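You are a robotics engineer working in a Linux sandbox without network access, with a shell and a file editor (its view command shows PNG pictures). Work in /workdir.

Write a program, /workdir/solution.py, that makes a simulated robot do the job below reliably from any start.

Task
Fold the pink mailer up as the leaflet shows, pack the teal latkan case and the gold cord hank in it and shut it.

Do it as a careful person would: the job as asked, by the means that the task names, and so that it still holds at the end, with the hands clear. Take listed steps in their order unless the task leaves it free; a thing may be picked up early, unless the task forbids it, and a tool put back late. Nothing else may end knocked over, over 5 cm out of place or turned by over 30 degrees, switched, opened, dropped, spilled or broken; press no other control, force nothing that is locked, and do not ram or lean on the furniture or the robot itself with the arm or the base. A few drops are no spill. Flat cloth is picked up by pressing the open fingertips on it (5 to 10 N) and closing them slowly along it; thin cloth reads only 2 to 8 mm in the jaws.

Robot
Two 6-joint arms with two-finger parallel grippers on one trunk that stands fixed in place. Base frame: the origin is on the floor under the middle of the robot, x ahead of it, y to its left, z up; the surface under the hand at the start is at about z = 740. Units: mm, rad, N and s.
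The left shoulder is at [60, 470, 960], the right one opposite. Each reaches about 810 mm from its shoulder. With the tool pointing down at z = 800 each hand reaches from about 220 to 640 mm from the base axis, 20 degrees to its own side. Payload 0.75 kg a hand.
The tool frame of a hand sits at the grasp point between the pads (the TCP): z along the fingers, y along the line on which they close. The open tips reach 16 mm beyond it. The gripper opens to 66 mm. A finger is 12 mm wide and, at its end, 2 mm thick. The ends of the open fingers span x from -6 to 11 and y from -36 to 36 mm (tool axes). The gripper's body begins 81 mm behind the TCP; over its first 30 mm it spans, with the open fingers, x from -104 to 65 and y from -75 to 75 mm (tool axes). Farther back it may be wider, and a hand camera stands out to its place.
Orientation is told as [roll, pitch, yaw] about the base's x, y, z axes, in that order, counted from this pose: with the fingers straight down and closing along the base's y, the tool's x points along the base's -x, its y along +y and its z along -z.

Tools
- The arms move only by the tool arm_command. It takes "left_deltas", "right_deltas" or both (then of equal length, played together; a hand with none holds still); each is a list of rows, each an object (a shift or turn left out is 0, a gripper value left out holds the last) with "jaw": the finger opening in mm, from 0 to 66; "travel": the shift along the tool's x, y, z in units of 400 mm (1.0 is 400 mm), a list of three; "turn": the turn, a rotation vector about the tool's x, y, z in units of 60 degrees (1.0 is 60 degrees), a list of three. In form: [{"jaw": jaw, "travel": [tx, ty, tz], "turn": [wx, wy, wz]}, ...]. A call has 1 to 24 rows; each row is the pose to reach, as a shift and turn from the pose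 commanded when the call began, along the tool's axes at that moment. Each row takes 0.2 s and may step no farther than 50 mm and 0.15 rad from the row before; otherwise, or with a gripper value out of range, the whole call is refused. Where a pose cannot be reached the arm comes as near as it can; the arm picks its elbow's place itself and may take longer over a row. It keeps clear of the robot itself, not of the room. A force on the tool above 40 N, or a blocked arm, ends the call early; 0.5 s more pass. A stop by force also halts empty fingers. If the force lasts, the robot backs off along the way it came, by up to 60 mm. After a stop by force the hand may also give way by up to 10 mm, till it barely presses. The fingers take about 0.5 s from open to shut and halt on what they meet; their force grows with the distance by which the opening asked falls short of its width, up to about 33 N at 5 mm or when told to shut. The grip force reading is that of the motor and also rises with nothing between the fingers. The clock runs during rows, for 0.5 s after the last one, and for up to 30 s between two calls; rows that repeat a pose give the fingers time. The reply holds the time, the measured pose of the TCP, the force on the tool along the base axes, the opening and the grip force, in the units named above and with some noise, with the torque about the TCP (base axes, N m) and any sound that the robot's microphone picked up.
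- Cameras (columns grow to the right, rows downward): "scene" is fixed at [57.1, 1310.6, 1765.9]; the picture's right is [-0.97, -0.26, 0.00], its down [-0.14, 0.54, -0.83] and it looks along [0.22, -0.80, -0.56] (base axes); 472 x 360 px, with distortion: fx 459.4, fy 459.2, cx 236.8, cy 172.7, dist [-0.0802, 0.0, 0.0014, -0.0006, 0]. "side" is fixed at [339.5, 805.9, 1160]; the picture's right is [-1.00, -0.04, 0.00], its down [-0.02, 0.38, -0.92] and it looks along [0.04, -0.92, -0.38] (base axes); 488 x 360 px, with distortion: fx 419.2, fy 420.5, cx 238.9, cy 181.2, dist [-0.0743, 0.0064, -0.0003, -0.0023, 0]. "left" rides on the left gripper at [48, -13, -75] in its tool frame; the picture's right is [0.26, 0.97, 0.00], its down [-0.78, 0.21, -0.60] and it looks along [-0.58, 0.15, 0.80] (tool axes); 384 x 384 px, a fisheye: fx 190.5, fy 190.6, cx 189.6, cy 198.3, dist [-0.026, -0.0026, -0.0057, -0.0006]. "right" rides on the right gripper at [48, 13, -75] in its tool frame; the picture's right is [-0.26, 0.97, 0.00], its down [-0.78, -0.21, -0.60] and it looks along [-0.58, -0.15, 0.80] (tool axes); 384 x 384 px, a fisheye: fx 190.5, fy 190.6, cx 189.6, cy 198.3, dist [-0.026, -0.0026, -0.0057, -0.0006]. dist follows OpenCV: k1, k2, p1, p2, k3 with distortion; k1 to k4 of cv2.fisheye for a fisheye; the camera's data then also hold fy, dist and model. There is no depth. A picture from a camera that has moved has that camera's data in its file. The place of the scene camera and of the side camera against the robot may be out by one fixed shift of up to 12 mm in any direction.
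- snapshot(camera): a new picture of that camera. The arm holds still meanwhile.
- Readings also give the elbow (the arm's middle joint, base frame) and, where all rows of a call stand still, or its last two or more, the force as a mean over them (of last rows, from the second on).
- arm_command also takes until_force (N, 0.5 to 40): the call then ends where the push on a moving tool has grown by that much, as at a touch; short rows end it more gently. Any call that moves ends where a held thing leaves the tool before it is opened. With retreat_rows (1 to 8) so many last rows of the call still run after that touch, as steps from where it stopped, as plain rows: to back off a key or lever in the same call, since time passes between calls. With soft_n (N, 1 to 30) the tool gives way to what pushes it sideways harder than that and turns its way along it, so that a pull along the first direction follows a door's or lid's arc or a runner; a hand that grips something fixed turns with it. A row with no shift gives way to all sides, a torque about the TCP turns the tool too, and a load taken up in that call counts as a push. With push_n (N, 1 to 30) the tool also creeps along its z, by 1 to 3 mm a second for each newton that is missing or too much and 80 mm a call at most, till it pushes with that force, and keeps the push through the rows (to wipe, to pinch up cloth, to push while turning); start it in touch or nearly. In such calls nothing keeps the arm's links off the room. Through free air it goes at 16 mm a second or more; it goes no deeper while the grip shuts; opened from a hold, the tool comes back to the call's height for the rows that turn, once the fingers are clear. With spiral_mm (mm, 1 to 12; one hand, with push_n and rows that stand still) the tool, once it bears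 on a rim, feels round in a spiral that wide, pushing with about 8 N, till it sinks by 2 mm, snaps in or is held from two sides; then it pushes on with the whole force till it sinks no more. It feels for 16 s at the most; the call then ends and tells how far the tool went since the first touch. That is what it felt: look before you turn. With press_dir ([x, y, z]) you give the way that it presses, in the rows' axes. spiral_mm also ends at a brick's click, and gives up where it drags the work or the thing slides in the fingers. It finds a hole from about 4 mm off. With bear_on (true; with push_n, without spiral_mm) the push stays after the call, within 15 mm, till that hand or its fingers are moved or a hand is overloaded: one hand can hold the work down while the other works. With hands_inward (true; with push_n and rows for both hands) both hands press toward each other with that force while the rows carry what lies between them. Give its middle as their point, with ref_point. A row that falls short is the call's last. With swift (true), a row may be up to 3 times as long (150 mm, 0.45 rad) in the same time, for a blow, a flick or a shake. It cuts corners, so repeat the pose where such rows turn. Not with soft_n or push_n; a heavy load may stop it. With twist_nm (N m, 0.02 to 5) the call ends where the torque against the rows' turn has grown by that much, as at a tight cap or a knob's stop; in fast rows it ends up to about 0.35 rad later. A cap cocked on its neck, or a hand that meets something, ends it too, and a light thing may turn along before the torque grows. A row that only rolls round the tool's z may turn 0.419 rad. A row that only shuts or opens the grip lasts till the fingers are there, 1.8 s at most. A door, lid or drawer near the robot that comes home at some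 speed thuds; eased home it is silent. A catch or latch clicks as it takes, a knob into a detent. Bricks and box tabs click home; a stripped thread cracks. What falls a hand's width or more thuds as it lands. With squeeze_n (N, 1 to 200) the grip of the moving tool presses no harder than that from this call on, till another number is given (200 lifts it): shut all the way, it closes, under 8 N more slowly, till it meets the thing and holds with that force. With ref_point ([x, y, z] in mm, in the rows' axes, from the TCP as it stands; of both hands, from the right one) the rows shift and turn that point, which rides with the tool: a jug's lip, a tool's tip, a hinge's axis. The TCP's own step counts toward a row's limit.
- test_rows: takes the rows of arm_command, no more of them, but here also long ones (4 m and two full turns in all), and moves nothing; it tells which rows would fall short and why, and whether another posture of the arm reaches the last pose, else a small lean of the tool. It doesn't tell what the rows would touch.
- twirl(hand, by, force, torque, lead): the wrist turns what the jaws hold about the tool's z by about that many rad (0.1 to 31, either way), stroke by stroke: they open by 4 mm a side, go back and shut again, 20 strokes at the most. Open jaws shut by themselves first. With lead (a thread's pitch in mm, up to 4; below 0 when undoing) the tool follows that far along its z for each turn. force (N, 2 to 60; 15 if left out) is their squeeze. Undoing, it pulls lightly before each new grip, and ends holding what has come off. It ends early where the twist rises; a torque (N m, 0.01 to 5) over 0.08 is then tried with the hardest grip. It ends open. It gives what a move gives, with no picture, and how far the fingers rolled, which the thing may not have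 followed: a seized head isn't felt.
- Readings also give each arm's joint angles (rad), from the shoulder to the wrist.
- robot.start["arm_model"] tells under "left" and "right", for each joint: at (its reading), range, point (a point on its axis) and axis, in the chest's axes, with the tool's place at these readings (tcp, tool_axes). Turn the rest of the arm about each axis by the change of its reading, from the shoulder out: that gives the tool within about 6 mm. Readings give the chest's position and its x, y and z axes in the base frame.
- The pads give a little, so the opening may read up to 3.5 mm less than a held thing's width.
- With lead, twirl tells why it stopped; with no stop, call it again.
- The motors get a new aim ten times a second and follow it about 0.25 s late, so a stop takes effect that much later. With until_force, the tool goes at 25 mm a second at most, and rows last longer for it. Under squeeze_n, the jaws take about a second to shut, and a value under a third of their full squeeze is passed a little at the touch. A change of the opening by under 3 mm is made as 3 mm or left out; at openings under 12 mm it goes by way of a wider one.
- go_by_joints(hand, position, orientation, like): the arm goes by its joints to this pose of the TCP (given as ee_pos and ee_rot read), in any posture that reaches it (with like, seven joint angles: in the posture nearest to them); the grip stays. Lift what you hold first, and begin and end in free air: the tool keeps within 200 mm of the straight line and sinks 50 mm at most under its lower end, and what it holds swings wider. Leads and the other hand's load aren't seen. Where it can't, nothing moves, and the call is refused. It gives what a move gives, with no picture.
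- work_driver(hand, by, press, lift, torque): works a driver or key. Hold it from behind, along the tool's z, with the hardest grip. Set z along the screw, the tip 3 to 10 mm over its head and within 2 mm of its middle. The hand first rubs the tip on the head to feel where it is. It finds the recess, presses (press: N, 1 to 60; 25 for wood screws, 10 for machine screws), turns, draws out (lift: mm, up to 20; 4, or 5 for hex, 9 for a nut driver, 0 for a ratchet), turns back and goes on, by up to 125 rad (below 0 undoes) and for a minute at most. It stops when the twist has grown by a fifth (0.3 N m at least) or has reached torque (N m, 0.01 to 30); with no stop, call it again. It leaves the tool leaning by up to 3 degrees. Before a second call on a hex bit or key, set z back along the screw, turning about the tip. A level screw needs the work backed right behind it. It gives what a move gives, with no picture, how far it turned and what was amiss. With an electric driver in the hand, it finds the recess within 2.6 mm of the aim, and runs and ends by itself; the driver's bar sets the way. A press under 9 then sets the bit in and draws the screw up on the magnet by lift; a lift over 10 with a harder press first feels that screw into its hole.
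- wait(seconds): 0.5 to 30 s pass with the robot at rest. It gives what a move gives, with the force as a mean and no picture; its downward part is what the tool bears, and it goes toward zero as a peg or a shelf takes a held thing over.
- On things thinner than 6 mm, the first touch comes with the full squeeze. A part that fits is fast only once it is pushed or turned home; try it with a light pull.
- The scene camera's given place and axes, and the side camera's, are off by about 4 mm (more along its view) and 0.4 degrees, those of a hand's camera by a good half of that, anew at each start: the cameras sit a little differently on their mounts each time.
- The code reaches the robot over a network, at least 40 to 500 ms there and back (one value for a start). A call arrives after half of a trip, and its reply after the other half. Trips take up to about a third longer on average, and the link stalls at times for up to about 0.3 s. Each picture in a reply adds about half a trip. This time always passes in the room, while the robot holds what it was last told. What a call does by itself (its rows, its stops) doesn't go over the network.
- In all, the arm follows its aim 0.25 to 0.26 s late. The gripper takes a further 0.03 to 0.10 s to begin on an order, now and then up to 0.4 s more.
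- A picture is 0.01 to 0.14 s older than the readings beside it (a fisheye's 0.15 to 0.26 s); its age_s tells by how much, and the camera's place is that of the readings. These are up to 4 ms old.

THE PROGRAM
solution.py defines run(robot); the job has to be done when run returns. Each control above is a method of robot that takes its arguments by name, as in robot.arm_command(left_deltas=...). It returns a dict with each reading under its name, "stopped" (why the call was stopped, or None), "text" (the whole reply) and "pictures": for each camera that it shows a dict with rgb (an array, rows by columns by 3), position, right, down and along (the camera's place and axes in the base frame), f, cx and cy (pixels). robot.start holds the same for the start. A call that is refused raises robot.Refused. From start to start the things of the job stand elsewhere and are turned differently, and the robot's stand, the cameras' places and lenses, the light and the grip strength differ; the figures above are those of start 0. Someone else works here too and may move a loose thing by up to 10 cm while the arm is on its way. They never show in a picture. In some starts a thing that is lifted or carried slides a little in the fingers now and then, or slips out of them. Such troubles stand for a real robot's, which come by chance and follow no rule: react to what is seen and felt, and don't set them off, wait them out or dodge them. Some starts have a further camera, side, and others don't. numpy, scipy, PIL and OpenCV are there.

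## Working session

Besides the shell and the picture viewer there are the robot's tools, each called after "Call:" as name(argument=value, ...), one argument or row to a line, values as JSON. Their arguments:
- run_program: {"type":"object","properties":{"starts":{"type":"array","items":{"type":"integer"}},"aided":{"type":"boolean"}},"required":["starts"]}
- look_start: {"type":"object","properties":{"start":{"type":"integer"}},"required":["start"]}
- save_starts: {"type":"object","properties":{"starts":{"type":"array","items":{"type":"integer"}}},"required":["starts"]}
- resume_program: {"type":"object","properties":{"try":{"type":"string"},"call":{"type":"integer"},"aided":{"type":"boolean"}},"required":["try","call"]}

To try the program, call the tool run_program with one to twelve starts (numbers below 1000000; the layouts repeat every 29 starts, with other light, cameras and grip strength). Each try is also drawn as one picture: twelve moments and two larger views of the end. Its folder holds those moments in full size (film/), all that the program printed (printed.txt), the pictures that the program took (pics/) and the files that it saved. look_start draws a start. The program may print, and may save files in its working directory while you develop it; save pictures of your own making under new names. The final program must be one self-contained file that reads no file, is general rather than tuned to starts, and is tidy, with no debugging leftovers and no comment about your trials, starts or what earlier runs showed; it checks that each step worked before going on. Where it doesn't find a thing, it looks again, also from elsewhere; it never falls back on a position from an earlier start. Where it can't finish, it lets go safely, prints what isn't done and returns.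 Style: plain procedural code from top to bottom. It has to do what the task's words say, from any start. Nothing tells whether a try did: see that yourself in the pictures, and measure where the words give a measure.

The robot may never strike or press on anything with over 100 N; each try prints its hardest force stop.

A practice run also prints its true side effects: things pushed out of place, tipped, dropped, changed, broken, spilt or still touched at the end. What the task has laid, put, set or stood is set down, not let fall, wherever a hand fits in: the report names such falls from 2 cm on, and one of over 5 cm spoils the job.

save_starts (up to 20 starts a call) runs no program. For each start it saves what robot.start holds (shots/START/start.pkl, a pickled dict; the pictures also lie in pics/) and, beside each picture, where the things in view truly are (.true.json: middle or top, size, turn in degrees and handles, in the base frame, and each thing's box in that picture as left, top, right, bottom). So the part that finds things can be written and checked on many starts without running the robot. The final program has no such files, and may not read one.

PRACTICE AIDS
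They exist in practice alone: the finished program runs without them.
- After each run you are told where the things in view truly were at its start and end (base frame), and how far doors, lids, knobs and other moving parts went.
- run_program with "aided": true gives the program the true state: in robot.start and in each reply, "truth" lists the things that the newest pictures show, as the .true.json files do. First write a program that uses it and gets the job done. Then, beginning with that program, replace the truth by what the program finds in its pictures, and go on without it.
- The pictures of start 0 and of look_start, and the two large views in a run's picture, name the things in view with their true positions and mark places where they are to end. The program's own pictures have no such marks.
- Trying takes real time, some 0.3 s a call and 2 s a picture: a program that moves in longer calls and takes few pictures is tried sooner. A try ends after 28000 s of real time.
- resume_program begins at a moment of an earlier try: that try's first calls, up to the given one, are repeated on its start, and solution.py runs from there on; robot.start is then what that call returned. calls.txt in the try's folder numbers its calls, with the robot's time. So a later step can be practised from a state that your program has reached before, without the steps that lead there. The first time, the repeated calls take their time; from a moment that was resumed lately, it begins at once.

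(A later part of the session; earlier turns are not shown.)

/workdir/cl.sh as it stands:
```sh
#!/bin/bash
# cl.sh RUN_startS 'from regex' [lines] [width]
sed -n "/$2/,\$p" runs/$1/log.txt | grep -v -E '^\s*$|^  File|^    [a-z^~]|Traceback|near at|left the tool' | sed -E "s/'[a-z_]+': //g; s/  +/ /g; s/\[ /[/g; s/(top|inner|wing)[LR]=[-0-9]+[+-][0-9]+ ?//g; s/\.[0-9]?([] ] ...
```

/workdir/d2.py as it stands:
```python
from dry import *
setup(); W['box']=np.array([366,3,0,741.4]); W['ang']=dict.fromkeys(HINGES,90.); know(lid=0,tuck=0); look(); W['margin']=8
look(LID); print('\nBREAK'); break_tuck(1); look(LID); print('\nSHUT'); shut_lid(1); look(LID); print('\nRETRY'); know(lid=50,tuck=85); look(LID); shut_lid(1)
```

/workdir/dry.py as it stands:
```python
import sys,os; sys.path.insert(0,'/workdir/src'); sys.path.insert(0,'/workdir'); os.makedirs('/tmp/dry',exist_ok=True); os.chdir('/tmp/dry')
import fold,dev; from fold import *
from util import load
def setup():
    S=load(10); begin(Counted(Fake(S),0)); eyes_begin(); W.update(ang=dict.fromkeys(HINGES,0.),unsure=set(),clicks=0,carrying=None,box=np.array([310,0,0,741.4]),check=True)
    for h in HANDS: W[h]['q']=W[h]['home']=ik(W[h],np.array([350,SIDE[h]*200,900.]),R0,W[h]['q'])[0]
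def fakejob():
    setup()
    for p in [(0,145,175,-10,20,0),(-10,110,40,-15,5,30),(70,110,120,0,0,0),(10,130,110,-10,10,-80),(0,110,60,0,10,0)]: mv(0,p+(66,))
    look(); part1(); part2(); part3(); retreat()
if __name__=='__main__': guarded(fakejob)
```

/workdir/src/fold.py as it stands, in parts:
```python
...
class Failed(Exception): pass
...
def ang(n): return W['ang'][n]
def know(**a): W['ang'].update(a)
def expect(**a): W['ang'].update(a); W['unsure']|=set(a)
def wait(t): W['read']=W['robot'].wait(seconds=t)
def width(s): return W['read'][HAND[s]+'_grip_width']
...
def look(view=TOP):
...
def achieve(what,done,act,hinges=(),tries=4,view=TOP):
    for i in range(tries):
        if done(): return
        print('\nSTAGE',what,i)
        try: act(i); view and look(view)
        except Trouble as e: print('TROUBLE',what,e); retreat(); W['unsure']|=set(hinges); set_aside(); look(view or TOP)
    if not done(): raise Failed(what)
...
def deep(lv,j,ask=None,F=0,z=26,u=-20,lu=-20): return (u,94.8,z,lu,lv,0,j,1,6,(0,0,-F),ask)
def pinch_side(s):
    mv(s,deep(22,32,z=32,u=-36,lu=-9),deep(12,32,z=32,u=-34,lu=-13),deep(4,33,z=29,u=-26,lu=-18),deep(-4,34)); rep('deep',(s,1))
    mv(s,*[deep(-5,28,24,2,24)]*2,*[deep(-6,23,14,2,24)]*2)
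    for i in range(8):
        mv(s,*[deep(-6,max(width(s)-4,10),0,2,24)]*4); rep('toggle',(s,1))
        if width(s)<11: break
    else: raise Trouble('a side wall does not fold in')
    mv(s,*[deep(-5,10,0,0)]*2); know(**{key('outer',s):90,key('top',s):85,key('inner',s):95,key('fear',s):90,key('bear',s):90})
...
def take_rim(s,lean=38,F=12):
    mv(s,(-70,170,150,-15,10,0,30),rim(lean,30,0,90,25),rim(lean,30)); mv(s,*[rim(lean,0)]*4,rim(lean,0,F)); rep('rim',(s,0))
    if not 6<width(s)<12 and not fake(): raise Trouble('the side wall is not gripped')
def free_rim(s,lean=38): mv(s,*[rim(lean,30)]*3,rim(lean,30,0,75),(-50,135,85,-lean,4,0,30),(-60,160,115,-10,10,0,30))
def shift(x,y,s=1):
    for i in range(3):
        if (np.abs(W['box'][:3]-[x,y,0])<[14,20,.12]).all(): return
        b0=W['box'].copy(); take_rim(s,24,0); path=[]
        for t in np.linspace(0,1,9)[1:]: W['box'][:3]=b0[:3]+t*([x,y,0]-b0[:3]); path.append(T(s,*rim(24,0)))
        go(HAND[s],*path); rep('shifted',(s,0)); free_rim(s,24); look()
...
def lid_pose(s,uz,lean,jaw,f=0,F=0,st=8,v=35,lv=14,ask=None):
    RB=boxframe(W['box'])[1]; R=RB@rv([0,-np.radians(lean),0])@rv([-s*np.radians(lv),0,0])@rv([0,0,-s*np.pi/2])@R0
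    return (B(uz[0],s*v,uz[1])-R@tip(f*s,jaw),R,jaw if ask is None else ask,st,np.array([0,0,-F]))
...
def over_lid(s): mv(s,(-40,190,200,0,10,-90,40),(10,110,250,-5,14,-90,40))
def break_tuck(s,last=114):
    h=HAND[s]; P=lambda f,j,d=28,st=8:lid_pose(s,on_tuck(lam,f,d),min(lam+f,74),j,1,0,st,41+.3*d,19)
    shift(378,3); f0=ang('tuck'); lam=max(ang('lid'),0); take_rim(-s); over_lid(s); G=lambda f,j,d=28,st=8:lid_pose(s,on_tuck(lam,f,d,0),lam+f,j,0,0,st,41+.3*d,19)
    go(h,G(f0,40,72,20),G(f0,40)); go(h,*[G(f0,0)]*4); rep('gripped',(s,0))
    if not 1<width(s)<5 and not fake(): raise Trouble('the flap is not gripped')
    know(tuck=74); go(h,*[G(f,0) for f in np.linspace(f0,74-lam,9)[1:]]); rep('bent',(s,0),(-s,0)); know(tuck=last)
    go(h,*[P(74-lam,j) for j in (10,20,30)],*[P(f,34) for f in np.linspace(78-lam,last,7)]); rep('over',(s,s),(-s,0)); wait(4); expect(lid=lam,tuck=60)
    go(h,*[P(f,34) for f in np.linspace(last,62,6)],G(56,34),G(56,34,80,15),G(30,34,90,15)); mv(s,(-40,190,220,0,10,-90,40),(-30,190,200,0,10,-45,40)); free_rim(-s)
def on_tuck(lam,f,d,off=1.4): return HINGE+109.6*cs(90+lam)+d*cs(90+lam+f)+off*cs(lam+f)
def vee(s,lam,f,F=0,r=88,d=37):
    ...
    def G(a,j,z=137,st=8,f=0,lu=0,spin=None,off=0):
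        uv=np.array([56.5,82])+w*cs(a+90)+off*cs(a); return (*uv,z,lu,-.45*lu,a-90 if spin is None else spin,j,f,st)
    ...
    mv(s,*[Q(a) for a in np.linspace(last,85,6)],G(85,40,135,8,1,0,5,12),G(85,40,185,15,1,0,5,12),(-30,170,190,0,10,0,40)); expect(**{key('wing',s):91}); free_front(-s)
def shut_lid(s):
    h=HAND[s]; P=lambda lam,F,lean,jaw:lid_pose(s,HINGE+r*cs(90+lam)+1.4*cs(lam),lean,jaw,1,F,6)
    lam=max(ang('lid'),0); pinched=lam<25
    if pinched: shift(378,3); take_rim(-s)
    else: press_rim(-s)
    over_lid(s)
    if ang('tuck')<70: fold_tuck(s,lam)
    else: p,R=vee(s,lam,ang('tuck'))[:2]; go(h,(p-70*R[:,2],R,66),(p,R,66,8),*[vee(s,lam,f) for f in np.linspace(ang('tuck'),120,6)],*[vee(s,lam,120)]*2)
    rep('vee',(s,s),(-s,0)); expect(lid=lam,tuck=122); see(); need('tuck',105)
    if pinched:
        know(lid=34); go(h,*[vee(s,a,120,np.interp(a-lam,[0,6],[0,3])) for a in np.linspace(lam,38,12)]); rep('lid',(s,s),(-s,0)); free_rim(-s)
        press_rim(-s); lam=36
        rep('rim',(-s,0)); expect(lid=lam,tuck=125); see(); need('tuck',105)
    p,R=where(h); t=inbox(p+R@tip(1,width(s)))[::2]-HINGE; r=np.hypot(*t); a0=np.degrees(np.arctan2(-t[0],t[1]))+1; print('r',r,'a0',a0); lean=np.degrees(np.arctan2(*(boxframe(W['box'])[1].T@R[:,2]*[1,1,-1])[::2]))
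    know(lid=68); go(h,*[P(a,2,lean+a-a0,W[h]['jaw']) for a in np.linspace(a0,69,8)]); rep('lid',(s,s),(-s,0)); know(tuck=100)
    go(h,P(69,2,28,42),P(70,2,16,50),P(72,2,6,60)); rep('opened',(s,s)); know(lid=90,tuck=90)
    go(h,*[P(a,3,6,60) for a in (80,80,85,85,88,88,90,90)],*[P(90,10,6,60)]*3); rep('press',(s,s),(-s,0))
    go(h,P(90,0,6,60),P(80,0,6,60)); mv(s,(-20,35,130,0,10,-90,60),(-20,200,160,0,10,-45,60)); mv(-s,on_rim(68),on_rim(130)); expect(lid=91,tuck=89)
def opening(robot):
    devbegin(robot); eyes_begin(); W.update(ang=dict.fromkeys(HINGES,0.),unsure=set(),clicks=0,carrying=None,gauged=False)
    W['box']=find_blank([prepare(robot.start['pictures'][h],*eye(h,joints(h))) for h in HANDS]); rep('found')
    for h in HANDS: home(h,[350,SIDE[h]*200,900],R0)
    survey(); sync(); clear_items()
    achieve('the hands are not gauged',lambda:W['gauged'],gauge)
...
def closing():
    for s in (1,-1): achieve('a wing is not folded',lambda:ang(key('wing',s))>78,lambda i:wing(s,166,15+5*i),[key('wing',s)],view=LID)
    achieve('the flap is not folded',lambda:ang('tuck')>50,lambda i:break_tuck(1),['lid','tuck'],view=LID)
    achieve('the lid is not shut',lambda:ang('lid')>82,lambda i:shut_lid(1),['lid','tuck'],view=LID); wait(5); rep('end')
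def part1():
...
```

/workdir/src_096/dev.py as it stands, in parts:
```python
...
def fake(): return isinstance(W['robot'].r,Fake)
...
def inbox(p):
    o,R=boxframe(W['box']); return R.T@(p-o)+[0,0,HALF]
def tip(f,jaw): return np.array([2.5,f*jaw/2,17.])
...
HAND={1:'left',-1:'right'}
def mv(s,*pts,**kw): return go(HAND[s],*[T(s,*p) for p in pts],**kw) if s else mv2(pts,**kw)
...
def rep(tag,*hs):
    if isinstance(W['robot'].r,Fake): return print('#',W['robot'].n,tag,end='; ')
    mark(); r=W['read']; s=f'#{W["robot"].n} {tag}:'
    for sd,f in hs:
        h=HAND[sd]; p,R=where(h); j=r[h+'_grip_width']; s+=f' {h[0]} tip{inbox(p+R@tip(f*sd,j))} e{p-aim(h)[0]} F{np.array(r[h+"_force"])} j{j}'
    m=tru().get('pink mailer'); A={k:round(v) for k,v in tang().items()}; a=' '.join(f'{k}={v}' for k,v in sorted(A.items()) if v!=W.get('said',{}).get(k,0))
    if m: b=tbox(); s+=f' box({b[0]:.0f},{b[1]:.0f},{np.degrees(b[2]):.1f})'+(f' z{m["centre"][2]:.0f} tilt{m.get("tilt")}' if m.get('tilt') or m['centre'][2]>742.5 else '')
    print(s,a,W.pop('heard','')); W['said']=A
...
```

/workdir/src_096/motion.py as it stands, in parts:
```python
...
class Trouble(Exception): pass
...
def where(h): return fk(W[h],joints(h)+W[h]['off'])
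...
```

```bash
cd /workdir && for s in 2 8 11 12 13; do echo == $s; ./cl.sh 096_start$s 'STAGE the flap' 24 200 | cut -c1-190; done; python3 sm.py 096
```

```text
== 2
STAGE the flap is not folded 0
#613 rim: r tip[-29 -87 55] e[1 1 1] F[4 4 21] j8 box(365,13,-1.9) z743 tilt1 front=89 lid=-1 topR=87 wingL=91 wingR=92 
#616 gripped: l tip[54 48 198] e[-2 -0 -3] F[1 0 5] j1 box(363,12,-1.0) z743 tilt1 innerR=93 lid=1 tuck=-1 
#617 bent: l tip[27 49 183] e[-1 0 1] F[-1 0 3] j1 r tip[-29 -88 55] e[1 1 1] F[2 3 20] j8 box(363,12,-1.0) innerR=92 lid=4 topR=88 tuck=69 
#618 over: l tip[34 48 180] e[4 -1 15] F[-3 6 13] j35 r tip[-29 -89 55 ] e[1 0 1 ] F[3 5 18] j8 box(363,12,-1.0) tuck=73 
 see#630 fit 1.08 [1 -0 -0 ] tuck*=41+0 lid*=1-2 
STAGE the flap is not folded 1
#632 rim: l tip[-28 88 57] e[2 -2 3] F[-0 2 0] j8 box(362,9,-1.0) back=90 lid=1 tuck=41 
#633 shifted: l tip[-31 89 57] e[-0 -1 3] F[-2 4 1] j8 box(374,5,0.0) 
 see#638 fit 1.18 [2 -0 0] 
#640 rim: r tip[-28 -88 55] e[2 1 1] F[4 4 19] j8 box(375,8,0.0) z743 tilt1 innerR=90 lid=0 topR=90 
#643 gripped: l tip[40 49 198 ] e[1 -0 2] F[-2 0 -0] j1 box(374,7,1.0) z743 tilt1 lid=-2 topR=91 
#644 bent: l tip[29 49 183] e[-0 0 2] F[-0 2 4] j1 r tip[-29 -89 54] e[1 0 0] F[3 1 20] j8 box(373,6,1.0) innerR=89 lid=-1 tuck=74 
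#645 over: l tip[35 48 179] e[5 -1 14] F[-2 7 10] j35 r tip[-29 -89 55] e[1 0 1] F[5 3 18] j8 box(373,6,1.0) lid=0 tuck=83 
 see#657 fit 1.07 [1 0 0] tuck*=48+3 lid*=1-4 
STAGE the lid is not shut 0
#659 rim: r tip[-29 -88 55] e[1 1 1] F[3 6 20] j8 box(372,8,0.0) z743 tilt1 innerR=88 lid=1 topR=93 tuck=48 
#661 swept: l tip[18 37 174] e[-0 2 -0] F[-6 7 3] j62 box(371,7,1.0) innerR=87 lid=4 tuck=90 
#662 vee: l tip[58 36 158 ] e[0 1 5] F[0 0 5] j34 r tip[-29 -89 54] e[1 0 0] F[4 3 18] j8 box(371,7,1.0) lid=3 tuck=118 
 see#665 fit 0.95 [0 0 -0] tuck*=118+1 lid*=3-3 
#666 lid: l tip[4 35 130] e[1 0 -3] F[3 -5 1] j33 r tip[-29 -91 54] e[0 0 0] F[4 3 17] j8 box(370,7,1.0) lid=37 tuck=129 
#668 rim: r tip[-34 -89 65] e[1 1 -0] F[5 6 19] j0 box(367,6,1.0) innerR=86 topR=94 
 see#671 fit 0.83 [1 -0 -0] tuck*=129-1 lid*=36-2 
r 84.88412689851741 a0 38.85437466197998
== 8
STAGE the flap is not folded 0
#445 rim: r tip[-30 -88 54] e[1 1 0] F[2 2 20] j8 box(368,2,-2.8) back=89 front=89 lid=-1 topR=92 wingL=90 wingR=93 
#448 gripped: l tip[57 49 200] e[0 -0 -1] F[0 2 4] j1 box(368,2,-3.0) lid=0 
#449 bent: l tip[28 48 182] e[-1 -0 0] F[-1 -1 3] j2 r tip[-29 -89 55 ] e[1 0 1 ] F[3 2 19] j8 box(368,2,-3.0) innerR=88 lid=2 tuck=71 
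#450 over: l tip[34 48 179] e[4 -0 14] F[-3 6 10] j35 r tip[-29 -89 55 ] e[1 0 1 ] F[3 2 19] j8 box(368,2,-3.0) tuck=76 
 see#462 fit 1.01 [2 -0 0] lid*=0-2 tuck*=44-0 
STAGE the flap is not folded 1
#464 rim: r tip[-28 -88 55] e[2 1 1] F[4 5 17] j8 box(364,4,-4.0) z744 tilt1 innerR=86 lid=0 topR=94 tuck=44 
#467 gripped: l tip[38 47 196] e[1 -1 1] F[-1 4 -0] j1 box(363,3,-3.0) z744 tilt1 
#468 bent: l tip[29 50 183] e[-0 0 1] F[-0 1 3] j1 r tip[-29 -89 55 ] e[1 -0 1 ] F[1 0 22 ] j8 box(362,2,-3.0) z742 tilt1 lid=1 topR=95 tuck=73 
#469 over: l tip[35 49 178] e[5 -1 13] F[-2 5 9] j35 r tip[-29 -89 55 ] e[1 -0 1 ] F[3 4 17] j8 box(362,2,-3.0) back=90 lid=0 tuck=85 
 see#481 fit 1.01 [1 -0 0] lid*=2-3 tuck*=49+1 
STAGE the lid is not shut 0
#483 rim: r tip[-29 -88 54] e[1 1 0] F[3 3 20] j8 box(362,2,-3.0) back=89 lid=2 tuck=49 
#485 swept: l tip[18 37 174] e[-1 2 -1] F[-5 6 3] j62 box(361,2,-3.0) lid=4 tuck=92 
#486 vee: l tip[56 36 154] e[-1 1 2] F[-2 1 3] j34 r tip[-29 -89 55] e[1 0 1] F[4 4 19] j8 box(361,2,-3.0) back=90 tuck=121 
 see#489 fit 0.90 [1 -1 -0] lid*=4-2 tuck*=121-0 
#490 lid: l tip[4 36 129] e[1 1 -5] F[4 -6 1] j34 r tip[-29 -88 55] e[1 1 1] F[4 3 18] j8 box(360,3,-2.0) lid=36 tuck=131 
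#492 rim: r tip[-41 -101 50 ] e[-5 -9 -15] F[1 0 0] j0 box(357,3,-2.0) 
 see#495 fit 0.82 [0 -1 -0] lid*=36-2 tuck*=131-2 
r 81.60376794485082 a0 38.15796387826565
#496 lid: l tip[-18 36 95] e[0 1 1 ] F[0 1 7] j34 r tip[-39 -102 48] e[-7 -9 -17] F[0 0 0] j0 box(357,4,-1.0) front=90 lid=67 
#497 opened: l tip[-17 36 91] e[2 1 0] F[-1 4 3] j60 box(353,7,-1.0) front=89 lid=70 tuck=104 
#498 press: l tip[-25 37 64] e[-0 2 -1] F[0 4 20] j60 r tip[-39 -102 47] e[-7 -10 -18] F[-1 -0 0] j0 box(350,9,-1.0) lid=91 tuck=88 
== 11
STAGE the flap is not folded 0
#444 rim: r tip[-28 -87 54] e[2 2 0] F[3 5 18] j8 box(378,7,-3.3) z743 tilt1 front=89 lid=-1 topR=89 wingL=89 wingR=93 
#447 gripped: l tip[55 49 198] e[-1 0 -3] F[-1 1 2] j1 box(376,6,-3.0) z743 tilt1 innerR=91 lid=2 tuck=-1 
#448 bent: l tip[28 49 182 ] e[-1 0 0] F[-0 0 3] j1 r tip[-29 -88 54] e[1 1 0] F[3 4 18] j8 box(376,6,-3.0) z743 tilt1 lid=4 topR=90 tuck=70 
#449 over: l tip[34 49 178] e[4 -0 13] F[-3 6 10] j34 r tip[-29 -88 54] e[1 1 0] F[5 4 17] j8 box(376,6,-3.0) back=90 lid=3 tuck=73 
 see#461 fit 0.99 [-0 -0 0] lid*=1-0 tuck*=41-0
STAGE the flap is not folded 1
#463 rim: r tip[-29 -87 53] e[1 1 -0] F[2 5 20] j8 box(371,7,-3.0) z743 tilt1 innerR=89 lid=1 topR=92 tuck=41 
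#466 gripped: l tip[38 48 197 ] e[1 -1 2] F[-2 4 0] j1 box(370,6,-3.0) z743 tilt1 innerR=88 lid=0 tuck=42 
#467 bent: l tip[27 50 181] e[-1 0 -0] F[-0 -0 2] j1 r tip[-30 -88 53] e[0 1 -0] F[1 2 19] j8 box(369,6,-3.0) lid=1 tuck=73 
#468 over: l tip[33 49 175] e[4 -0 10] F[-3 4 7] j35 r tip[-30 -89 53 ] e[0 0 -1 ] F[3 4 17] j8 box(369,6,-3.0) lid=0 tuck=88 
 see#480 fit 0.97 [0 -0 0] lid*=0-3 tuck*=51+2
STAGE the lid is not shut 0
#482 rim: l tip[-28 86 55] e[2 -3 1] F[-1 3 0] j8 box(365,2,-4.0) topL=94 topR=93 tuck=51 wingR=92 
#483 shifted: l tip[-30 87 56] e[0 -2 2] F[-2 3 2] j8 box(382,1,0.0) innerL=86 
 see#488 fit 1.15 [1 0 0] 
#490 rim: r tip[-30 -88 54] e[0 1 0] F[3 2 21] j8 box(383,2,0.0) innerR=87 
#492 swept: l tip[17 38 174] e[-1 2 -1] F[-3 1 3] j61 box(382,2,0.0) lid=4 topR=94 tuck=90 
#493 vee: l tip[58 37 156] e[0 2 4] F[0 0 4] j34 r tip[-30 -88 54] e[0 1 0] F[2 1 19] j8 box(382,2,0.0) lid=3 tuck=118 
 see#496 fit 0.92 [0 -1 0] lid*=3-5 tuck*=118-0
#497 lid: l tip[5 38 130] e[1 3 -4] F[3 -3 0] j34 r tip[-29 -86 55 ] e[0 1 1 ] F[3 1 18] j8 box(382,2,0.0) innerR=86 lid=37 tuck=127 
#499 rim: r tip[-35 -91 64] e[0 0 -1] F[3 -0 21] j0 box(379,2,0.0) 
 see#502 fit 0.88 [0 -0 0] lid*=37-1 tuck*=127-1
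r 83.64923616289735 a0 38.7536117402044
== 12
STAGE the flap is not folded 0
#451 rim: r tip[-29 -85 56] e[2 4 2] F[3 4 23] j8 box(372,6,-3.6) z743 tilt1 front=89 innerR=93 lid=-1 topR=87 wingR=92 
#454 gripped: l tip[55 48 197] e[-1 -0 -4] F[2 0 4] j1 box(371,5,-3.0) z743 tilt1 innerR=92 lid=0 topR=88 
#455 bent: l tip[27 48 182] e[-1 -0 1] F[-0 -0 3 ] j2 r tip[-29 -86 56 ] e[1 3 2 ] F[3 4 18] j8 box(371,5,-3.0) lid=4 topR=89 tuck=68 
#456 over: l tip[34 47 180] e[4 -2 15] F[-3 5 9] j35 r tip[-29 -86 55] e[1 3 1] F[4 3 17] j8 box(371,4,-3.0) lid=5 tuck=69 
 see#468 fit 1.01 [0 0 0] lid*=0-2 tuck*=38+2
STAGE the flap is not folded 1
#470 rim: r tip[-29 -85 55] e[1 4 1] F[3 5 21] j8 box(364,7,-5.0) z743 tilt1 back=90 innerR=90 lid=0 topR=91 tuck=38 
#473 gripped: l tip[39 48 197] e[1 -1 2] F[-2 2 -0] j1 box(363,6,-5.0) z743 tilt1 innerR=89 lid=-1 topR=92 tuck=41 
#474 bent: l tip[27 49 183] e[-1 0 2] F[-0 -0 3] j1 r tip[-31 -86 54] e[0 3 0] F[2 1 17] j8 box(362,5,-5.0) innerR=88 lid=1 topR=93 tuck=72 
#475 over: l tip[35 48 180] e[5 -1 15] F[-2 6 10 ] j35 r tip[-31 -85 55] e[0 3 1] F[2 1 17] j8 box(362,5,-5.0) lid=2 tuck=75 
 see#487 fit 0.99 [-0 -0 0] lid*=1+0 tuck*=43-2
STAGE the flap is not folded 2
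#489 rim: l tip[-27 86 57] e[3 -3 3] F[-2 1 2] j8 box(361,2,-5.0) innerR=87 lid=0 tuck=42 
#490 shifted: l tip[-31 87 56] e[-0 -2 2] F[-2 3 2] j8 box(374,1,-1.0) 
 see#495 fit 1.00 [1 0 0] 
#497 rim: r tip[-28 -86 55] e[2 3 1] F[3 3 21] j8 box(375,5,-1.0) z742 tilt1 innerR=86 topR=94 
#500 gripped: l tip[37 47 197] e[2 -1 3 ] F[-1 0 0] j1 box(373,4,0.0) z743 tilt1 lid=-1 topR=95 tuck=43 
#501 bent: l tip[25 48 183] e[-1 -0 2] F[-0 0 4] j1 r tip[-29 -86 55] e[1 3 1] F[3 3 19 ] j8 box(372,4,0.0) lid=0 tuck=73 
#502 over: l tip[32 48 179] e[4 -1 14] F[-1 4 10] j35 r tip[-29 -86 55] e[1 3 1] F[5 6 17] j8 box(372,4,0.0) lid=1 tuck=81 
 see#514 fit 1.02 [0 -0 0] lid*=1-3 tuck*=47+4
STAGE the lid is not shut 0
#516 rim: r tip[-29 -86 54] e[1 3 0] F[5 3 19] j8 box(370,6,-1.0) z743 tilt1 tuck=47 
#518 swept: l tip[19 37 175] e[0 1 0] F[-5 6 3] j61 box(368,5,0.0) lid=4 tuck=89 wingR=91 
== 13
STAGE the flap is not folded 0
#459 rim: r tip[-28 -86 53] e[2 2 -0] F[5 6 17] j8 box(372,6,-3.4) z744 tilt1 front=89 lid=-1 topR=87 wingL=90 wingR=93 
#462 gripped: l tip[53 48 200] e[-3 -0 -1] F[0 2 5] j2 box(371,5,-3.0) z743 tilt1 lid=3 topR=88 tuck=-2 
#463 bent: l tip[27 48 183] e[-1 -1 1] F[-0 2 4] j2 r tip[-29 -87 53] e[1 2 -0] F[3 2 19] j8 box(370,5,-3.0) z743 tilt1 innerR=92 lid=4 tuck=70 
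#464 over: l tip[33 48 179] e[3 -2 14] F[-3 6 10] j35 r tip[-30 -87 53] e[1 1 -1 ] F[5 4 17] j8 box(370,4,-3.0) back=90 lid=3 tuck=76 
 see#476 fit 0.89 [-0 0 -0] lid*=1-3 tuck*=43+1
STAGE the flap is not folded 1
#478 rim: r tip[-30 -87 54] e[1 2 0] F[3 4 21] j8 box(368,7,-4.0) innerR=91 lid=1 topR=89 tuck=43 
#481 gripped: l tip[37 48 196 ] e[0 -0 2 ] F[-2 3 -0] j2 box(366,6,-3.0) lid=0 topR=90 tuck=44 
#482 bent: l tip[28 49 182] e[-1 0 0] F[0 0 4] j2 r tip[-30 -87 54] e[0 2 0] F[3 3 20] j8 box(366,6,-3.0) innerR=90 lid=1 tuck=74 
#483 over: l tip[31 48 174] e[1 -1 9] F[-2 5 7] j35 r tip[-30 -87 54] e[0 2 0] F[3 4 19] j8 box(366,6,-3.0) lid=0 tuck=93 
 see#495 fit 0.90 [-0 0 0] lid*=1-3 tuck*=54+0
STAGE the lid is not shut 0
#497 rim: l tip[-28 86 54] e[2 -3 0] F[-1 1 -0] j8 box(361,3,-5.0) topL=89 tuck=53 
#498 shifted: l tip[-32 88 54] e[-1 -1 0] F[-4 3 1] j8 box(378,2,0.6) 
 see#503 fit 1.17 [2 0 -0] 
#505 rim: r tip[-29 -88 54] e[1 1 0] F[4 3 19] j8 box(379,3,0.0) z742 tilt1 innerL=91 innerR=88 topR=92 
#507 swept: l tip[17 35 174] e[-2 0 -1] F[-5 6 2 ] j61 box(377,3,1.0) lid=4 tuck=91 
#508 vee: l tip[57 35 157] e[-0 1 5] F[-2 1 4] j34 r tip[-29 -88 54] e[1 1 0] F[5 3 18] j8 box(377,3,1.0) lid=2 tuck=116 
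 see#511 fit 0.97 [2 -1 -0] lid*=2-2 tuck*=116-0
#512 lid: l tip[4 35 131] e[0 0 -3] F[6 -5 0] j35 r tip[-29 -87 53] e[1 1 -0] F[3 3 17] j8 box(377,3,1.0) lid=36 topR=93 tuck=129 
#514 rim: r tip[-35 -89 66] e[0 2 0 ] F[3 0 21] j0 box(374,3,1.0) 
 see#517 fit 0.86 [-2 -2 0] lid*=36-1 tuck*=129-2
r 82.36801976473791 a0 36.709221219223565
096_start2 b98 | m |RETRY1 | | d | bearL1 bearL17 bearL85 | d bearR17 bearR85 | d back46 | d front11 | {front=140} front140(-55) | d fearL88 | fearR88 | | | d innerL18 | innerR18 | {topL=118,topR=132} topL71(+13) topR74 | d outerL41 | back90 back88 t s CC outerL90 back88 | outerR78(-38) t t s CC outerR90 ERR[5.1, 0.4, 0.6] | | |  wingL93 |  wingR92 | tuck41 lid1 |RETRY1 tuck48 lid1 | tuck118 lid3 {lid=37,tuck=129} tuck129 lid36 {lid=69,tuck=127} {lid=91,tuck=88} tuck88 lid91(-8) <<DONE 686 2 2036>>
096_start8 b94 | | m |RETRY1 | d d | bearL16 bearL83 | bearR17 bearR86 | d back46 | d front11 | {front=141} front141(-55) | d fearL89 | fearR88 | | | d innerL18 | innerR18 | {topR=123} topR73(+13) topL72 | outerL43 | back90 back88 t t s CC back88 outerL90 | outerR80(-40) t t t s CC outerR90 | | |  wingL93 |  wingR93 | lid0 tuck44 |RETRY1 lid2 tuck49 | lid4 tuck121 {lid=36,tuck=131} lid36 tuck131 {front=90,lid=67} {lid=91,tuck=88} lid91 tuck88 <<DONE 510 2 1437>>
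096_start9 b97 | m |RETRY1 | | d | bearL16 bearL85 | bearR16 bearR86 | d back43 | d front10 | {front=140} front140(-54) | d fearL88 | fearR88 | | | d innerL18 | innerR19 | {topL=126} topR75 topL75(+6) | outerL42 | back91 back91 back90 t t t s CC back90 outerL90 | outerR77(-37) t t t s CC outerR90 | | |  wingL93 | {topR=85} wingR93 | lid0 tuck33 |RETRY1 lid0 tuck35 |RETRY2 lid1 tuck37 |RETRY3 lid1 tuck38 <<FAILED 526 Failed('the flap is not folded') ['part3', 'closing', 'achieve'] 1556>>
096_start11 b98 | | m |RETRY1 | d | bearL12 bearL84 | bearR16 bearR85 | d back46 | d front11 | {front=141} front141(-55) | d fearL88 | fearR87 | | | d innerL15 | innerR16 | fit0.62 {topL=126,topR=122} topR70(+11) topL69 | outerL41 | back90 back88 t t s CC back88 outerL90 | outerR79(-36) t t s CC outerR90 | | | {topL=93} wingL93 |  wingR93 | lid1 tuck41 |RETRY1 lid0 tuck51 | lid3 tuck118 {lid=37,tuck=127} lid37 tuck127 {front=90,lid=68,tuck=126} {lid=91,tuck=88} lid91 tuck88 <<DONE 517 2 1433>>
096_start12 b96 | | m |RETRY1 | d | bearL17 bearL84 | d bearR19 bearR86 | back45 | d front11 | {front=138} front138(-54) | d fearL89 | fearR88 | | | d innerL18 | innerR20 | {topL=131,topR=129} topL73 topR73 | outerL41 | back90 back90 back89 t t t t t t s CC outerL90 back89 | outerR78(-40) t t t t t t t s CC outerR90 | | |  wingL93 |  wingR92 | lid0 tuck38 |RETRY1 lid1 tuck43 |RETRY2 lid1 tuck47 | lid5 tuck121 {lid=36,tuck=129} lid36 tuck130 {front=90,lid=67,tuck=129} {front=89,lid=91,tuck=88} lid91(-8) tuck88 <<DONE 543 2 1547>>
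096_start13 b98 | m |RETRY1 | | d d | bearL18 bearL84 | bearR15 bearR83 | d back45 | d front10 | {front=138} front138(-54) | d fearL88 | fearR88 | | | d innerL18 | innerR16 | fit0.68 {topL=119,topR=133} topR74 topL70(+13) | outerL43 | back90 back90 back88 t t s CC back88 outerL90 | outerR78(-38) t t t t t t s CC outerR90 | ERR[5.3, -0.1, -0.4] | |  wingL93 |  wingR93 | lid1 tuck43 |RETRY1 lid1 tuck54 | lid2 tuck116 {lid=36,topR=93,tuck=129} lid36 tuck129 {front=90,lid=67,tuck=127} {lid=91,tuck=88} lid91(-8) tuck88(+6) <<DONE 532 2 1520>>
```

```bash
cd /workdir && for d in runs/096_start* runs/095_start*; do echo -n "$d: "; sed -n '/STAGE a wing/,$p' $d/log.txt | grep -E 'gripped' | grep -oE ' j[0-9.-]+' | tr '\n' ' '; echo -n ' | empty: '; grep -E ' (hold|touch|pulled):' $d/log.txt | grep -oE ' j[0-9.-]+' | sort | uniq -c | tr '\n' ' ' | tr -s ' '; echo; done; for s in 2 8 11 12 13; do grep -E 'press:' runs/096_start$s/log.txt | cut -c1-150; done
```

```text
runs/096_start11:  j1.9  j1.9  j1.9  j1.9  | empty:  21 j0.0 
runs/096_start12:  j1.9  j1.9  j1.9  j1.9  j1.9  | empty:  21 j0.0 
runs/096_start13:  j2.0  j2.0  j2.0  j2.0  | empty:  23 j0.0 
runs/096_start2:  j1.9  j1.9  j1.9  j1.9  | empty:  25 j0.0 
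runs/096_start8:  j1.8  j1.8  j1.8  j1.8  | empty:  23 j0.0 
runs/096_start9:  j1.8  j2.1  j2.1  j2.1  j2.1  j2.1  | empty:  21 j0.0 
runs/095_start1:  j2.0  j2.0  j2.2  | empty:  29 j0.0 
runs/095_start2:  j1.9  j1.9  j1.9  j6.5  j6.1  j5.3  | empty:  24 j0.0 
runs/095_start23:  j1.8  j1.8  j1.8  | empty:  22 j0.0 
runs/095_start6:  j1.8  j1.8  j2.1  | empty:  23 j0.0 
runs/095_start7:  j1.8  j1.8  j2.2  | empty:  23 j0.0 
runs/095_start9:  | empty:  11 j0.0 
#674 press: l tip[-28.   36.8  63.8] e[-0.1  1.7 -1.9] F[ 3.2 -0.8 15.6] j60.8 r tip[-31.8 -88.6  65.7] e[ 0.9  1.2 -0.3] F[ 5.4  5.2 17.8] j0.0 box(3
#498 press: l tip[-25.7  37.9  64.1] e[-0.5  2.8 -1.6] F[ 0.3  4.3 20.5] j60.1 r tip[ -39.3 -102.4   47.3] e[ -7.5 -10.  -18.4] F[-1.7 -0.3  0.9] j0.0
#505 press: l tip[-26.   37.5  63.5] e[ 0.7  2.3 -2.3] F[ 3.  -2.4 18.5] j60.8 r tip[-32.7 -92.4  64.1] e[ 0.3 -0.  -1.9] F[ 3.9  3.  17.3] j0.0 box(3
#531 press: l tip[-26.1  36.6  63.3] e[-0.1  1.5 -2.5] F[ 0.7  0.7 15.3] j60.3 r tip[-31.8 -88.2  65.5] e[-0.2  1.7 -0.6] F[ 3.3  3.4 18. ] j0.0 box(3
#520 press: l tip[-26.4  35.9  63.7] e[-1.   0.8 -2.1] F[ 1.3  0.1 16.8] j60.9 r tip[-28.4 -88.9  65.7] e[ 0.3  1.8 -0.4] F[ 2.7  4.4 20.4] j0.0 box(3
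```

```bash
cd /workdir && python3 - <<'EOF'
s=open('src/fold.py').read()
a=s.index('def break_tuck'); b=s.index('def on_tuck')
s=s[:a]+'''def break_tuck(s,last=96,dwell=15):
    h=HAND[s]; shift(378,3); f0=ang('tuck'); lam=max(ang('lid'),0); take_rim(-s); over_lid(s); G=lambda f,j,d=28,st=8:lid_pose(s,on_tuck(lam,f,d,0),lam+f,j,0,0,st,41+.3*d,19)
    go(h,G(f0,40,72,20),G(f0,40)); go(h,*[G(f0,0)]*4); rep('gripped',(s,0))
    if not 1<width(s)<5 and not fake(): raise Trouble('the flap is not gripped')
    know(tuck=last); go(h,*[G(f,0) for f in np.linspace(f0,last-lam,12)[1:]]); rep('bent',(s,0),(-s,0)); wait(dwell); expect(lid=lam,tuck=54)
    go(h,*[G(f,0) for f in np.linspace(last-lam,60,5)[1:]],*[G(60,34)]*3,G(56,34,80,15),G(30,34,90,15)); mv(s,(-40,190,220,0,10,-90,40),(-30,190,200,0,10,-45,40)); free_rim(-s)
'''+s[b:]
s=s.replace("lambda:ang('tuck')>50,lambda i:break_tuck(1)","lambda:ang('tuck')>45,lambda i:break_tuck(1,96,15+5*i)")
s=s.replace("for i in range(8):\n        mv(s,*[deep(-6,max","for i in range(14):\n        mv(s,*[deep(-6,max")
s=s.replace('''rep('press',(s,s),(-s,0))
''','''rep('press',(s,s),(-s,0)); W['flush']=flush(s)
''')
s=s.replace('''def shut_lid(s):
''','''def flush(s): p,R=where(HAND[s]); return inbox(p+R@tip(s,width(s)))[2]<68 or fake()
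def press_lid(s):
    P=lambda z,F=0,st=25:(-34,10,z,0,10,0,0,0,st,(0,0,-F))
    mv(s,P(150),P(95),P(65.7,0,4),*[P(65.7,14)]*4); rep('press',(s,0)); W['flush']=flush(s); mv(s,P(70),P(150)); expect(lid=91,tuck=89)
def shut_lid(s):
    if ang('lid')>72: return press_lid(s)
''')
s=s.replace("lambda:ang('lid')>82,lambda i:shut_lid(1)","lambda:ang('lid')>72 and W['flush'],lambda i:shut_lid(1)")
s=s.replace("carrying=None,gauged=False)","carrying=None,gauged=False,flush=False)")
open('src/fold.py','w').write(s)
d=open('d2.py').read()+"print('\\nPRESS'); look(LID); press_lid(1); look(LID)\n"
open('d2.py','w').write(d)
EOF
sed -i 's/clicks=0,carrying=None,box/clicks=0,carrying=None,flush=False,box/' dry.py; python3 d2.py 2>&1 | sed -E "s/'//g; s/  +/ /g" | cut -c1-260 | head -60
```

```text
BREAK
# 5 rim; # 8 gripped; 
 near at #9 of 22 rows: {hands rail: (15, 20)}
# 9 bent; 
 near at #11 of 20 rows: {hands rail: (15, 0)}

SHUT
# 17 rim; 
 near at #19 of 18 rows: {l fing-tuck: (6, 17)}
# 19 swept; # 20 vee; 
 near at #21 of 23 rows: {hands motor: (17, 22)}
# 21 lid; 
 near at #22 of 16 rows: {hands d405: (16, 8)}
# 23 rim; r 88.01113566057148 a0 38.088553143256625

 near at #24 of 15 rows: {l platform: (7, 14)}
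# 24 lid; 
 near at #25 of 11 rows: {l platform: (10, 0)}
# 25 opened; # 26 press; 
RETRY
# 36 vee; r 88.01113573574935 a0 50.088553049290574

 near at #37 of 8 rows: {l platform: (7, 7)}
# 37 lid; 
 near at #38 of 11 rows: {l platform: (10, 0)}
# 38 opened; # 39 press; 
PRESS
# 46 press; 
```

Call:
run_program(
  starts=[9,3,4,10,14,15,16,17,18,19],
  aided=true,
)

```text
start 9: the program ran to its end; ended at 1196 s after 513 calls; force stops 0; side effects: none; picture: runs/097_start9/film.png
truly, at the start (base frame, mm): pink mailer middle [275.0, -134.0, 741.0], turned -57.0 degrees; teal latkan case middle [349.0, 225.0, 749.0], turned -34.0 degrees; pink mailer inside top [278.0, -131.0, 743.0], turned -57.0 degrees; gold cord hank middle [384.0, -430.0, 748.0], turned 67.0 degrees; pink mailer left lid wing middle [365.0, 49.0, 741.0], turned to 0.0 degrees (shut 90.0, open 0.0); pink mailer right inner wall middle [380.0, -297.0, 741.0], turned to 0.0 degrees (shut 90.0, open 0.0); pink mailer left back ear middle [285.0, 10.0, 741.0], turned to 0.0 degrees (shut 90.0, open 0.0); pink mailer lid middle [421.0, -39.0, 741.0], turned to -0.0 degrees (shut 90.0, open 0.0); pink mailer right wall top middle [361.0, -268.0, 741.0], turned to 0.0 degrees (shut 90.0, open 0.0); pink mailer back wall middle [349.0, -86.0, 741.0], turned to -0.0 degrees (shut 90.0, open 0.0); pink mailer tuck flap middle [491.0, 6.0, 741.0], turned to -0.0 degrees (shut 90.0, open 0.0); pink mailer right outer wall middle [342.0, -239.0, 741.0], turned to -0.0 degrees (shut 90.0, open 0.0); pink mailer left outer wall middle [207.0, -29.0, 741.0], turned to -0.0 degrees (shut 90.0, open 0.0); pink mailer left wall top middle [188.0, 1.0, 741.0], turned to -0.0 degrees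 (shut 90.0, open 0.0); pink mailer right front ear middle [264.0, -277.0, 741.0], turned to -0.0 degrees (shut 90.0, open 0.0); pink mailer left inner wall middle [170.0, 30.0, 741.0], turned to 0.0 degrees (shut 90.0, open 0.0)
truly, at the end (base frame, mm): pink mailer middle [358.0, -9.0, 741.0], turned -92.0 degrees; teal latkan case middle [386.0, -6.0, 752.0], turned 177.0 degrees; pink mailer inside top [362.0, -10.0, 743.0], turned -92.0 degrees; gold cord hank middle [385.0, -13.0, 769.0], turned 176.0 degrees; pink mailer left wall top middle [362.0, 81.0, 805.0], turned to 87.9 degrees (shut 90.0, open 0.0); pink mailer right wall top middle [355.0, -100.0, 805.0], turned to 86.1 degrees (shut 90.0, open 0.0); pink mailer left lid wing middle [363.0, 73.0, 779.0], turned to 88.5 degrees (shut 90.0, open 0.0); pink mailer left outer wall middle [362.0, 84.0, 773.0], turned to 89.6 degrees (shut 90.0, open 0.0); pink mailer right outer wall middle [354.0, -103.0, 773.0], turned to 89.6 degrees (shut 90.0, open 0.0); pink mailer left inner wall middle [362.0, 77.0, 774.0], turned to 92.0 degrees (shut 90.0, open 0.0); pink mailer right lid wing middle [356.0, -90.0, 779.0], turned to 93.4 degrees (shut 90.0, open 0.0); pink mailer right inner wall middle [355.0, -96.0, 774.0], turned to 93.2 degrees (shut 90.0, open 0.0); pink mailer left back ear middle [393.0, 79.0, 771.0], turned to 89.5 degrees (shut 90.0, open 0.0); pink mailer left front ear middle [330.0, 82.0, 772.0], turned to 89.5 degrees (shut 90.0, open 0.0); pink mailer right front ear middle [323.0, -98.0, 772.0], turned to 89.5 degrees (shut 90.0, open 0.0); pink mailer right back ear middle [385.0, -101.0, 771.0], turned to 89.5 degrees (shut 90.0, open 0.0)
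truly, parts that move: pink mailer left lid wing turns from 90 (shut) to 0 (open) degrees: 0 at the start, -0.5 to 156.5 on the way, 88.5 at the end; pink mailer right inner wall turns from 90 (shut) to 0 (open) degrees: 0 at the start, -9.7 to 110.3 on the way, 93.2 at the end; pink mailer left back ear turns from 90 (shut) to 0 (open) degrees: 0 at the start, 0 to 172 on the way, 89.5 at the end; pink mailer lid turns from 90 (shut) to 0 (open) degrees: -0 at the start, -5.1 to 91.2 on the way, 91.2 at the end; pink mailer right wall top turns from 90 (shut) to 0 (open) degrees: 0 at the start, 0 to 130.2 on the way, 86.1 at the end; pink mailer back wall turns from 90 (shut) to 0 (open) degrees: -0 at the start, -0 to 91.4 on the way, 91.2 at the end; pink mailer tuck flap turns from 90 (shut) to 0 (open) degrees: -0 at the start, -0.3 to 133.9 on the way, 88.4 at the end; pink mailer right outer wall turns from 90 (shut) to 0 (open) degrees: -0 at the start, -0 to 90.4 on the way, 89.6 at the end
DONE 513 2 1371

start 3: the program ran to its end; ended at 1352 s after 682 calls; force stops 1, the hardest at 40 N; side effects: none; picture: runs/097_start3/film.png
truly, at the start (base frame, mm): pink mailer middle [346.0, -70.0, 741.0], turned -112.0 degrees; teal latkan case middle [324.0, 218.0, 749.0], turned 84.0 degrees; pink mailer inside top [350.0, -71.0, 743.0], turned -112.0 degrees; gold cord hank middle [282.0, -408.0, 748.0], turned 111.0 degrees; pink mailer left front ear middle [309.0, 69.0, 741.0], turned to -0.0 degrees (shut 90.0, open 0.0); pink mailer left outer wall middle [393.0, 46.0, 741.0], turned to -0.0 degrees (shut 90.0, open 0.0); pink mailer left wall top middle [406.0, 79.0, 741.0], turned to 0.0 degrees (shut 90.0, open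 0.0); pink mailer left inner wall middle [419.0, 110.0, 741.0], turned to 0.0 degrees (shut 90.0, open 0.0); pink mailer front wall middle [265.0, -37.0, 741.0], turned to 0.0 degrees (shut 90.0, open 0.0); pink mailer left back ear middle [470.0, 5.0, 741.0], turned to 0.0 degrees (shut 90.0, open 0.0); pink mailer back wall middle [428.0, -103.0, 741.0], turned to -0.0 degrees (shut 90.0, open 0.0); pink mailer right back ear middle [384.0, -209.0, 741.0], turned to 0.0 degrees (shut 90.0, open 0.0); pink mailer right outer wall middle [300.0, -186.0, 741.0], turned to -0.0 degrees (shut 90.0, open 0.0); pink mailer right wall top middle [287.0, -218.0, 741.0], turned to 0.0 degrees (shut 90.0, open 0.0); pink mailer right inner wall middle [274.0, -250.0, 741.0], turned to 0.0 degrees (shut 90.0, open 0.0); pink mailer left lid wing middle [548.0, -37.0, 741.0], turned to 0.0 degrees (shut 90.0, open 0.0)
truly, at the end (base frame, mm): pink mailer middle [364.0, 3.0, 741.0], turned -92.0 degrees; teal latkan case middle [392.0, 5.0, 752.0], turned -2.0 degrees; pink mailer inside top [368.0, 3.0, 743.0], turned -92.0 degrees; gold cord hank middle [388.0, -1.0, 769.0], turned 177.0 degrees; pink mailer left wall top middle [368.0, 93.0, 804.0], turned to 93.3 degrees (shut 90.0, open 0.0); pink mailer right wall top middle [361.0, -87.0, 804.0], turned to 90.8 degrees (shut 90.0, open 0.0); pink mailer left lid wing middle [366.0, 84.0, 786.0], turned to 90.6 degrees (shut 90.0, open 0.0); pink mailer right lid wing middle [360.0, -79.0, 786.0], turned to 91.1 degrees (shut 90.0, open 0.0); pink mailer left outer wall middle [368.0, 96.0, 773.0], turned to 89.6 degrees (shut 90.0, open 0.0); pink mailer left inner wall middle [368.0, 89.0, 773.0], turned to 87.0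 degrees (shut 90.0, open 0.0); pink mailer right outer wall middle [361.0, -91.0, 773.0], turned to 89.6 degrees (shut 90.0, open 0.0); pink mailer left front ear middle [336.0, 94.0, 772.0], turned to 89.5 degrees (shut 90.0, open 0.0); pink mailer right inner wall middle [361.0, -84.0, 773.0], turned to 88.5 degrees (shut 90.0, open 0.0); pink mailer left back ear middle [399.0, 92.0, 771.0], turned to 89.5 degrees (shut 90.0, open 0.0); pink mailer right back ear middle [392.0, -89.0, 771.0], turned to 89.5 degrees (shut 90.0, open 0.0); pink mailer lid middle [365.0, 3.0, 809.0], turned to 84.4 degrees (shut 90.0, open 0.0)
truly, parts that move: pink mailer left front ear turns from 90 (shut) to 0 (open) degrees: -0 at the start, -57.5 to 165.1 on the way, 89.5 at the end; pink mailer left outer wall turns from 90 (shut) to 0 (open) degrees: -0 at the start, -0.2 to 90.4 on the way, 89.6 at the end; pink mailer left wall top turns from 90 (shut) to 0 (open) degrees: 0 at the start, -1.5 to 124.1 on the way, 93.3 at the end; pink mailer left inner wall turns from 90 (shut) to 0 (open) degrees: 0 at the start, -2.2 to 111.1 on the way, 87 at the end; pink mailer front wall turns from 90 (shut) to 0 (open) degrees: 0 at the start, 0 to 154.6 on the way, 89.3 at the end; pink mailer left back ear turns from 90 (shut) to 0 (open) degrees: 0 at the start, 0 to 172 on the way, 89.5 at the end; pink mailer back wall turns from 90 (shut) to 0 (open) degrees: -0 at the start, -0 to 90.9 on the way, 90.9 at the end; pink mailer right back ear turns from 90 (shut) to 0 (open) degrees: 0 at the start, 0 to 172 on the way, 89.5 at the end
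DONE 682 2 1610

start 4: the program ran to its end; ended at 1162 s after 520 calls; force stops 1, the hardest at 40 N; side effects: gold cord hank was let fall 2 cm into its place; picture: runs/097_start4/film.png
truly, at the start (base frame, mm): pink mailer middle [328.0, 99.0, 741.0], turned -129.0 degrees; teal latkan case middle [436.0, 383.0, 749.0], turned 130.0 degrees; pink mailer inside top [331.0, 96.0, 743.0], turned -129.0 degrees; gold cord hank middle [342.0, -243.0, 748.0], turned -75.0 degrees; pink mailer right back ear middle [322.0, -45.0, 741.0], turned to 0.0 degrees (shut 90.0, open 0.0); pink mailer right lid wing middle [397.0, -93.0, 741.0], turned to 0.0 degrees (shut 90.0, open 0.0); pink mailer back wall middle [396.0, 43.0, 741.0], turned to -0.0 degrees (shut 90.0, open 0.0); pink mailer right outer wall middle [249.0, 2.0, 741.0], turned to -0.0 degrees (shut 90.0, open 0.0); pink mailer lid middle [463.0, -12.0, 741.0], turned to -0.0 degrees (shut 90.0, open 0.0); pink mailer right wall top middle [227.0, -25.0, 741.0], turned to -0.0 degrees (shut 90.0, open 0.0); pink mailer right inner wall middle [205.0, -52.0, 741.0], turned to 0.0 degrees (shut 90.0, open 0.0); pink mailer tuck flap middle [527.0, -64.0, 741.0], turned to -0.0 degrees (shut 90.0, open 0.0); pink mailer right front ear middle [188.0, 64.0, 741.0], turned to -0.0 degrees (shut 90.0, open 0.0); pink mailer left back ear middle [467.0, 133.0, 741.0], turned to 0.0 degrees (shut 90.0, open 0.0); pink mailer left lid wing middle [530.0, 70.0, 741.0], turned to 0.0 degrees (shut 90.0, open 0.0); pink mailer left front ear middle [333.0, 242.0, 741.0], turned to -0.0 degrees (shut 90.0, open 0.0)
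truly, at the end (base frame, mm): pink mailer middle [374.0, 0.0, 741.0], turned -89.0 degrees; teal latkan case middle [400.0, 6.0, 752.0], turned 0.0 degrees; pink mailer inside top [378.0, 0.0, 743.0], turned -89.0 degrees; gold cord hank middle [403.0, 7.0, 769.0], turned -1.0 degrees; pink mailer right wall top middle [375.0, -90.0, 805.0], turned to 89.2 degrees (shut 90.0, open 0.0); pink mailer left wall top middle [373.0, 90.0, 804.0], turned to 94.4 degrees (shut 90.0, open 0.0); pink mailer left lid wing middle [374.0, 83.0, 779.0], turned to 88.0 degrees (shut 90.0, open 0.0); pink mailer right outer wall middle [375.0, -93.0, 773.0], turned to 89.6 degrees (shut 90.0, open 0.0); pink mailer right lid wing middle [375.0, -80.0, 779.0], turned to 94.4 degrees (shut 90.0, open 0.0); pink mailer left outer wall middle [373.0, 94.0, 773.0], turned to 89.6 degrees (shut 90.0, open 0.0); pink mailer right inner wall middle [375.0, -86.0, 774.0], turned to 90.1 degrees (shut 90.0, open 0.0); pink mailer left inner wall middle [373.0, 87.0, 773.0], turned to 85.9 degrees (shut 90.0, open 0.0); pink mailer right front ear middle [343.0, -90.0, 772.0], turned to 89.5 degrees (shut 90.0, open 0.0); pink mailer left front ear middle [341.0, 90.0, 772.0], turned to 89.5 degrees (shut 90.0, open 0.0); pink mailer right back ear middle [405.0, -90.0, 771.0], turned to 89.5 degrees (shut 90.0, open 0.0); pink mailer left back ear middle [404.0, 91.0, 771.0], turned to 89.5 degrees (shut 90.0, open 0.0)
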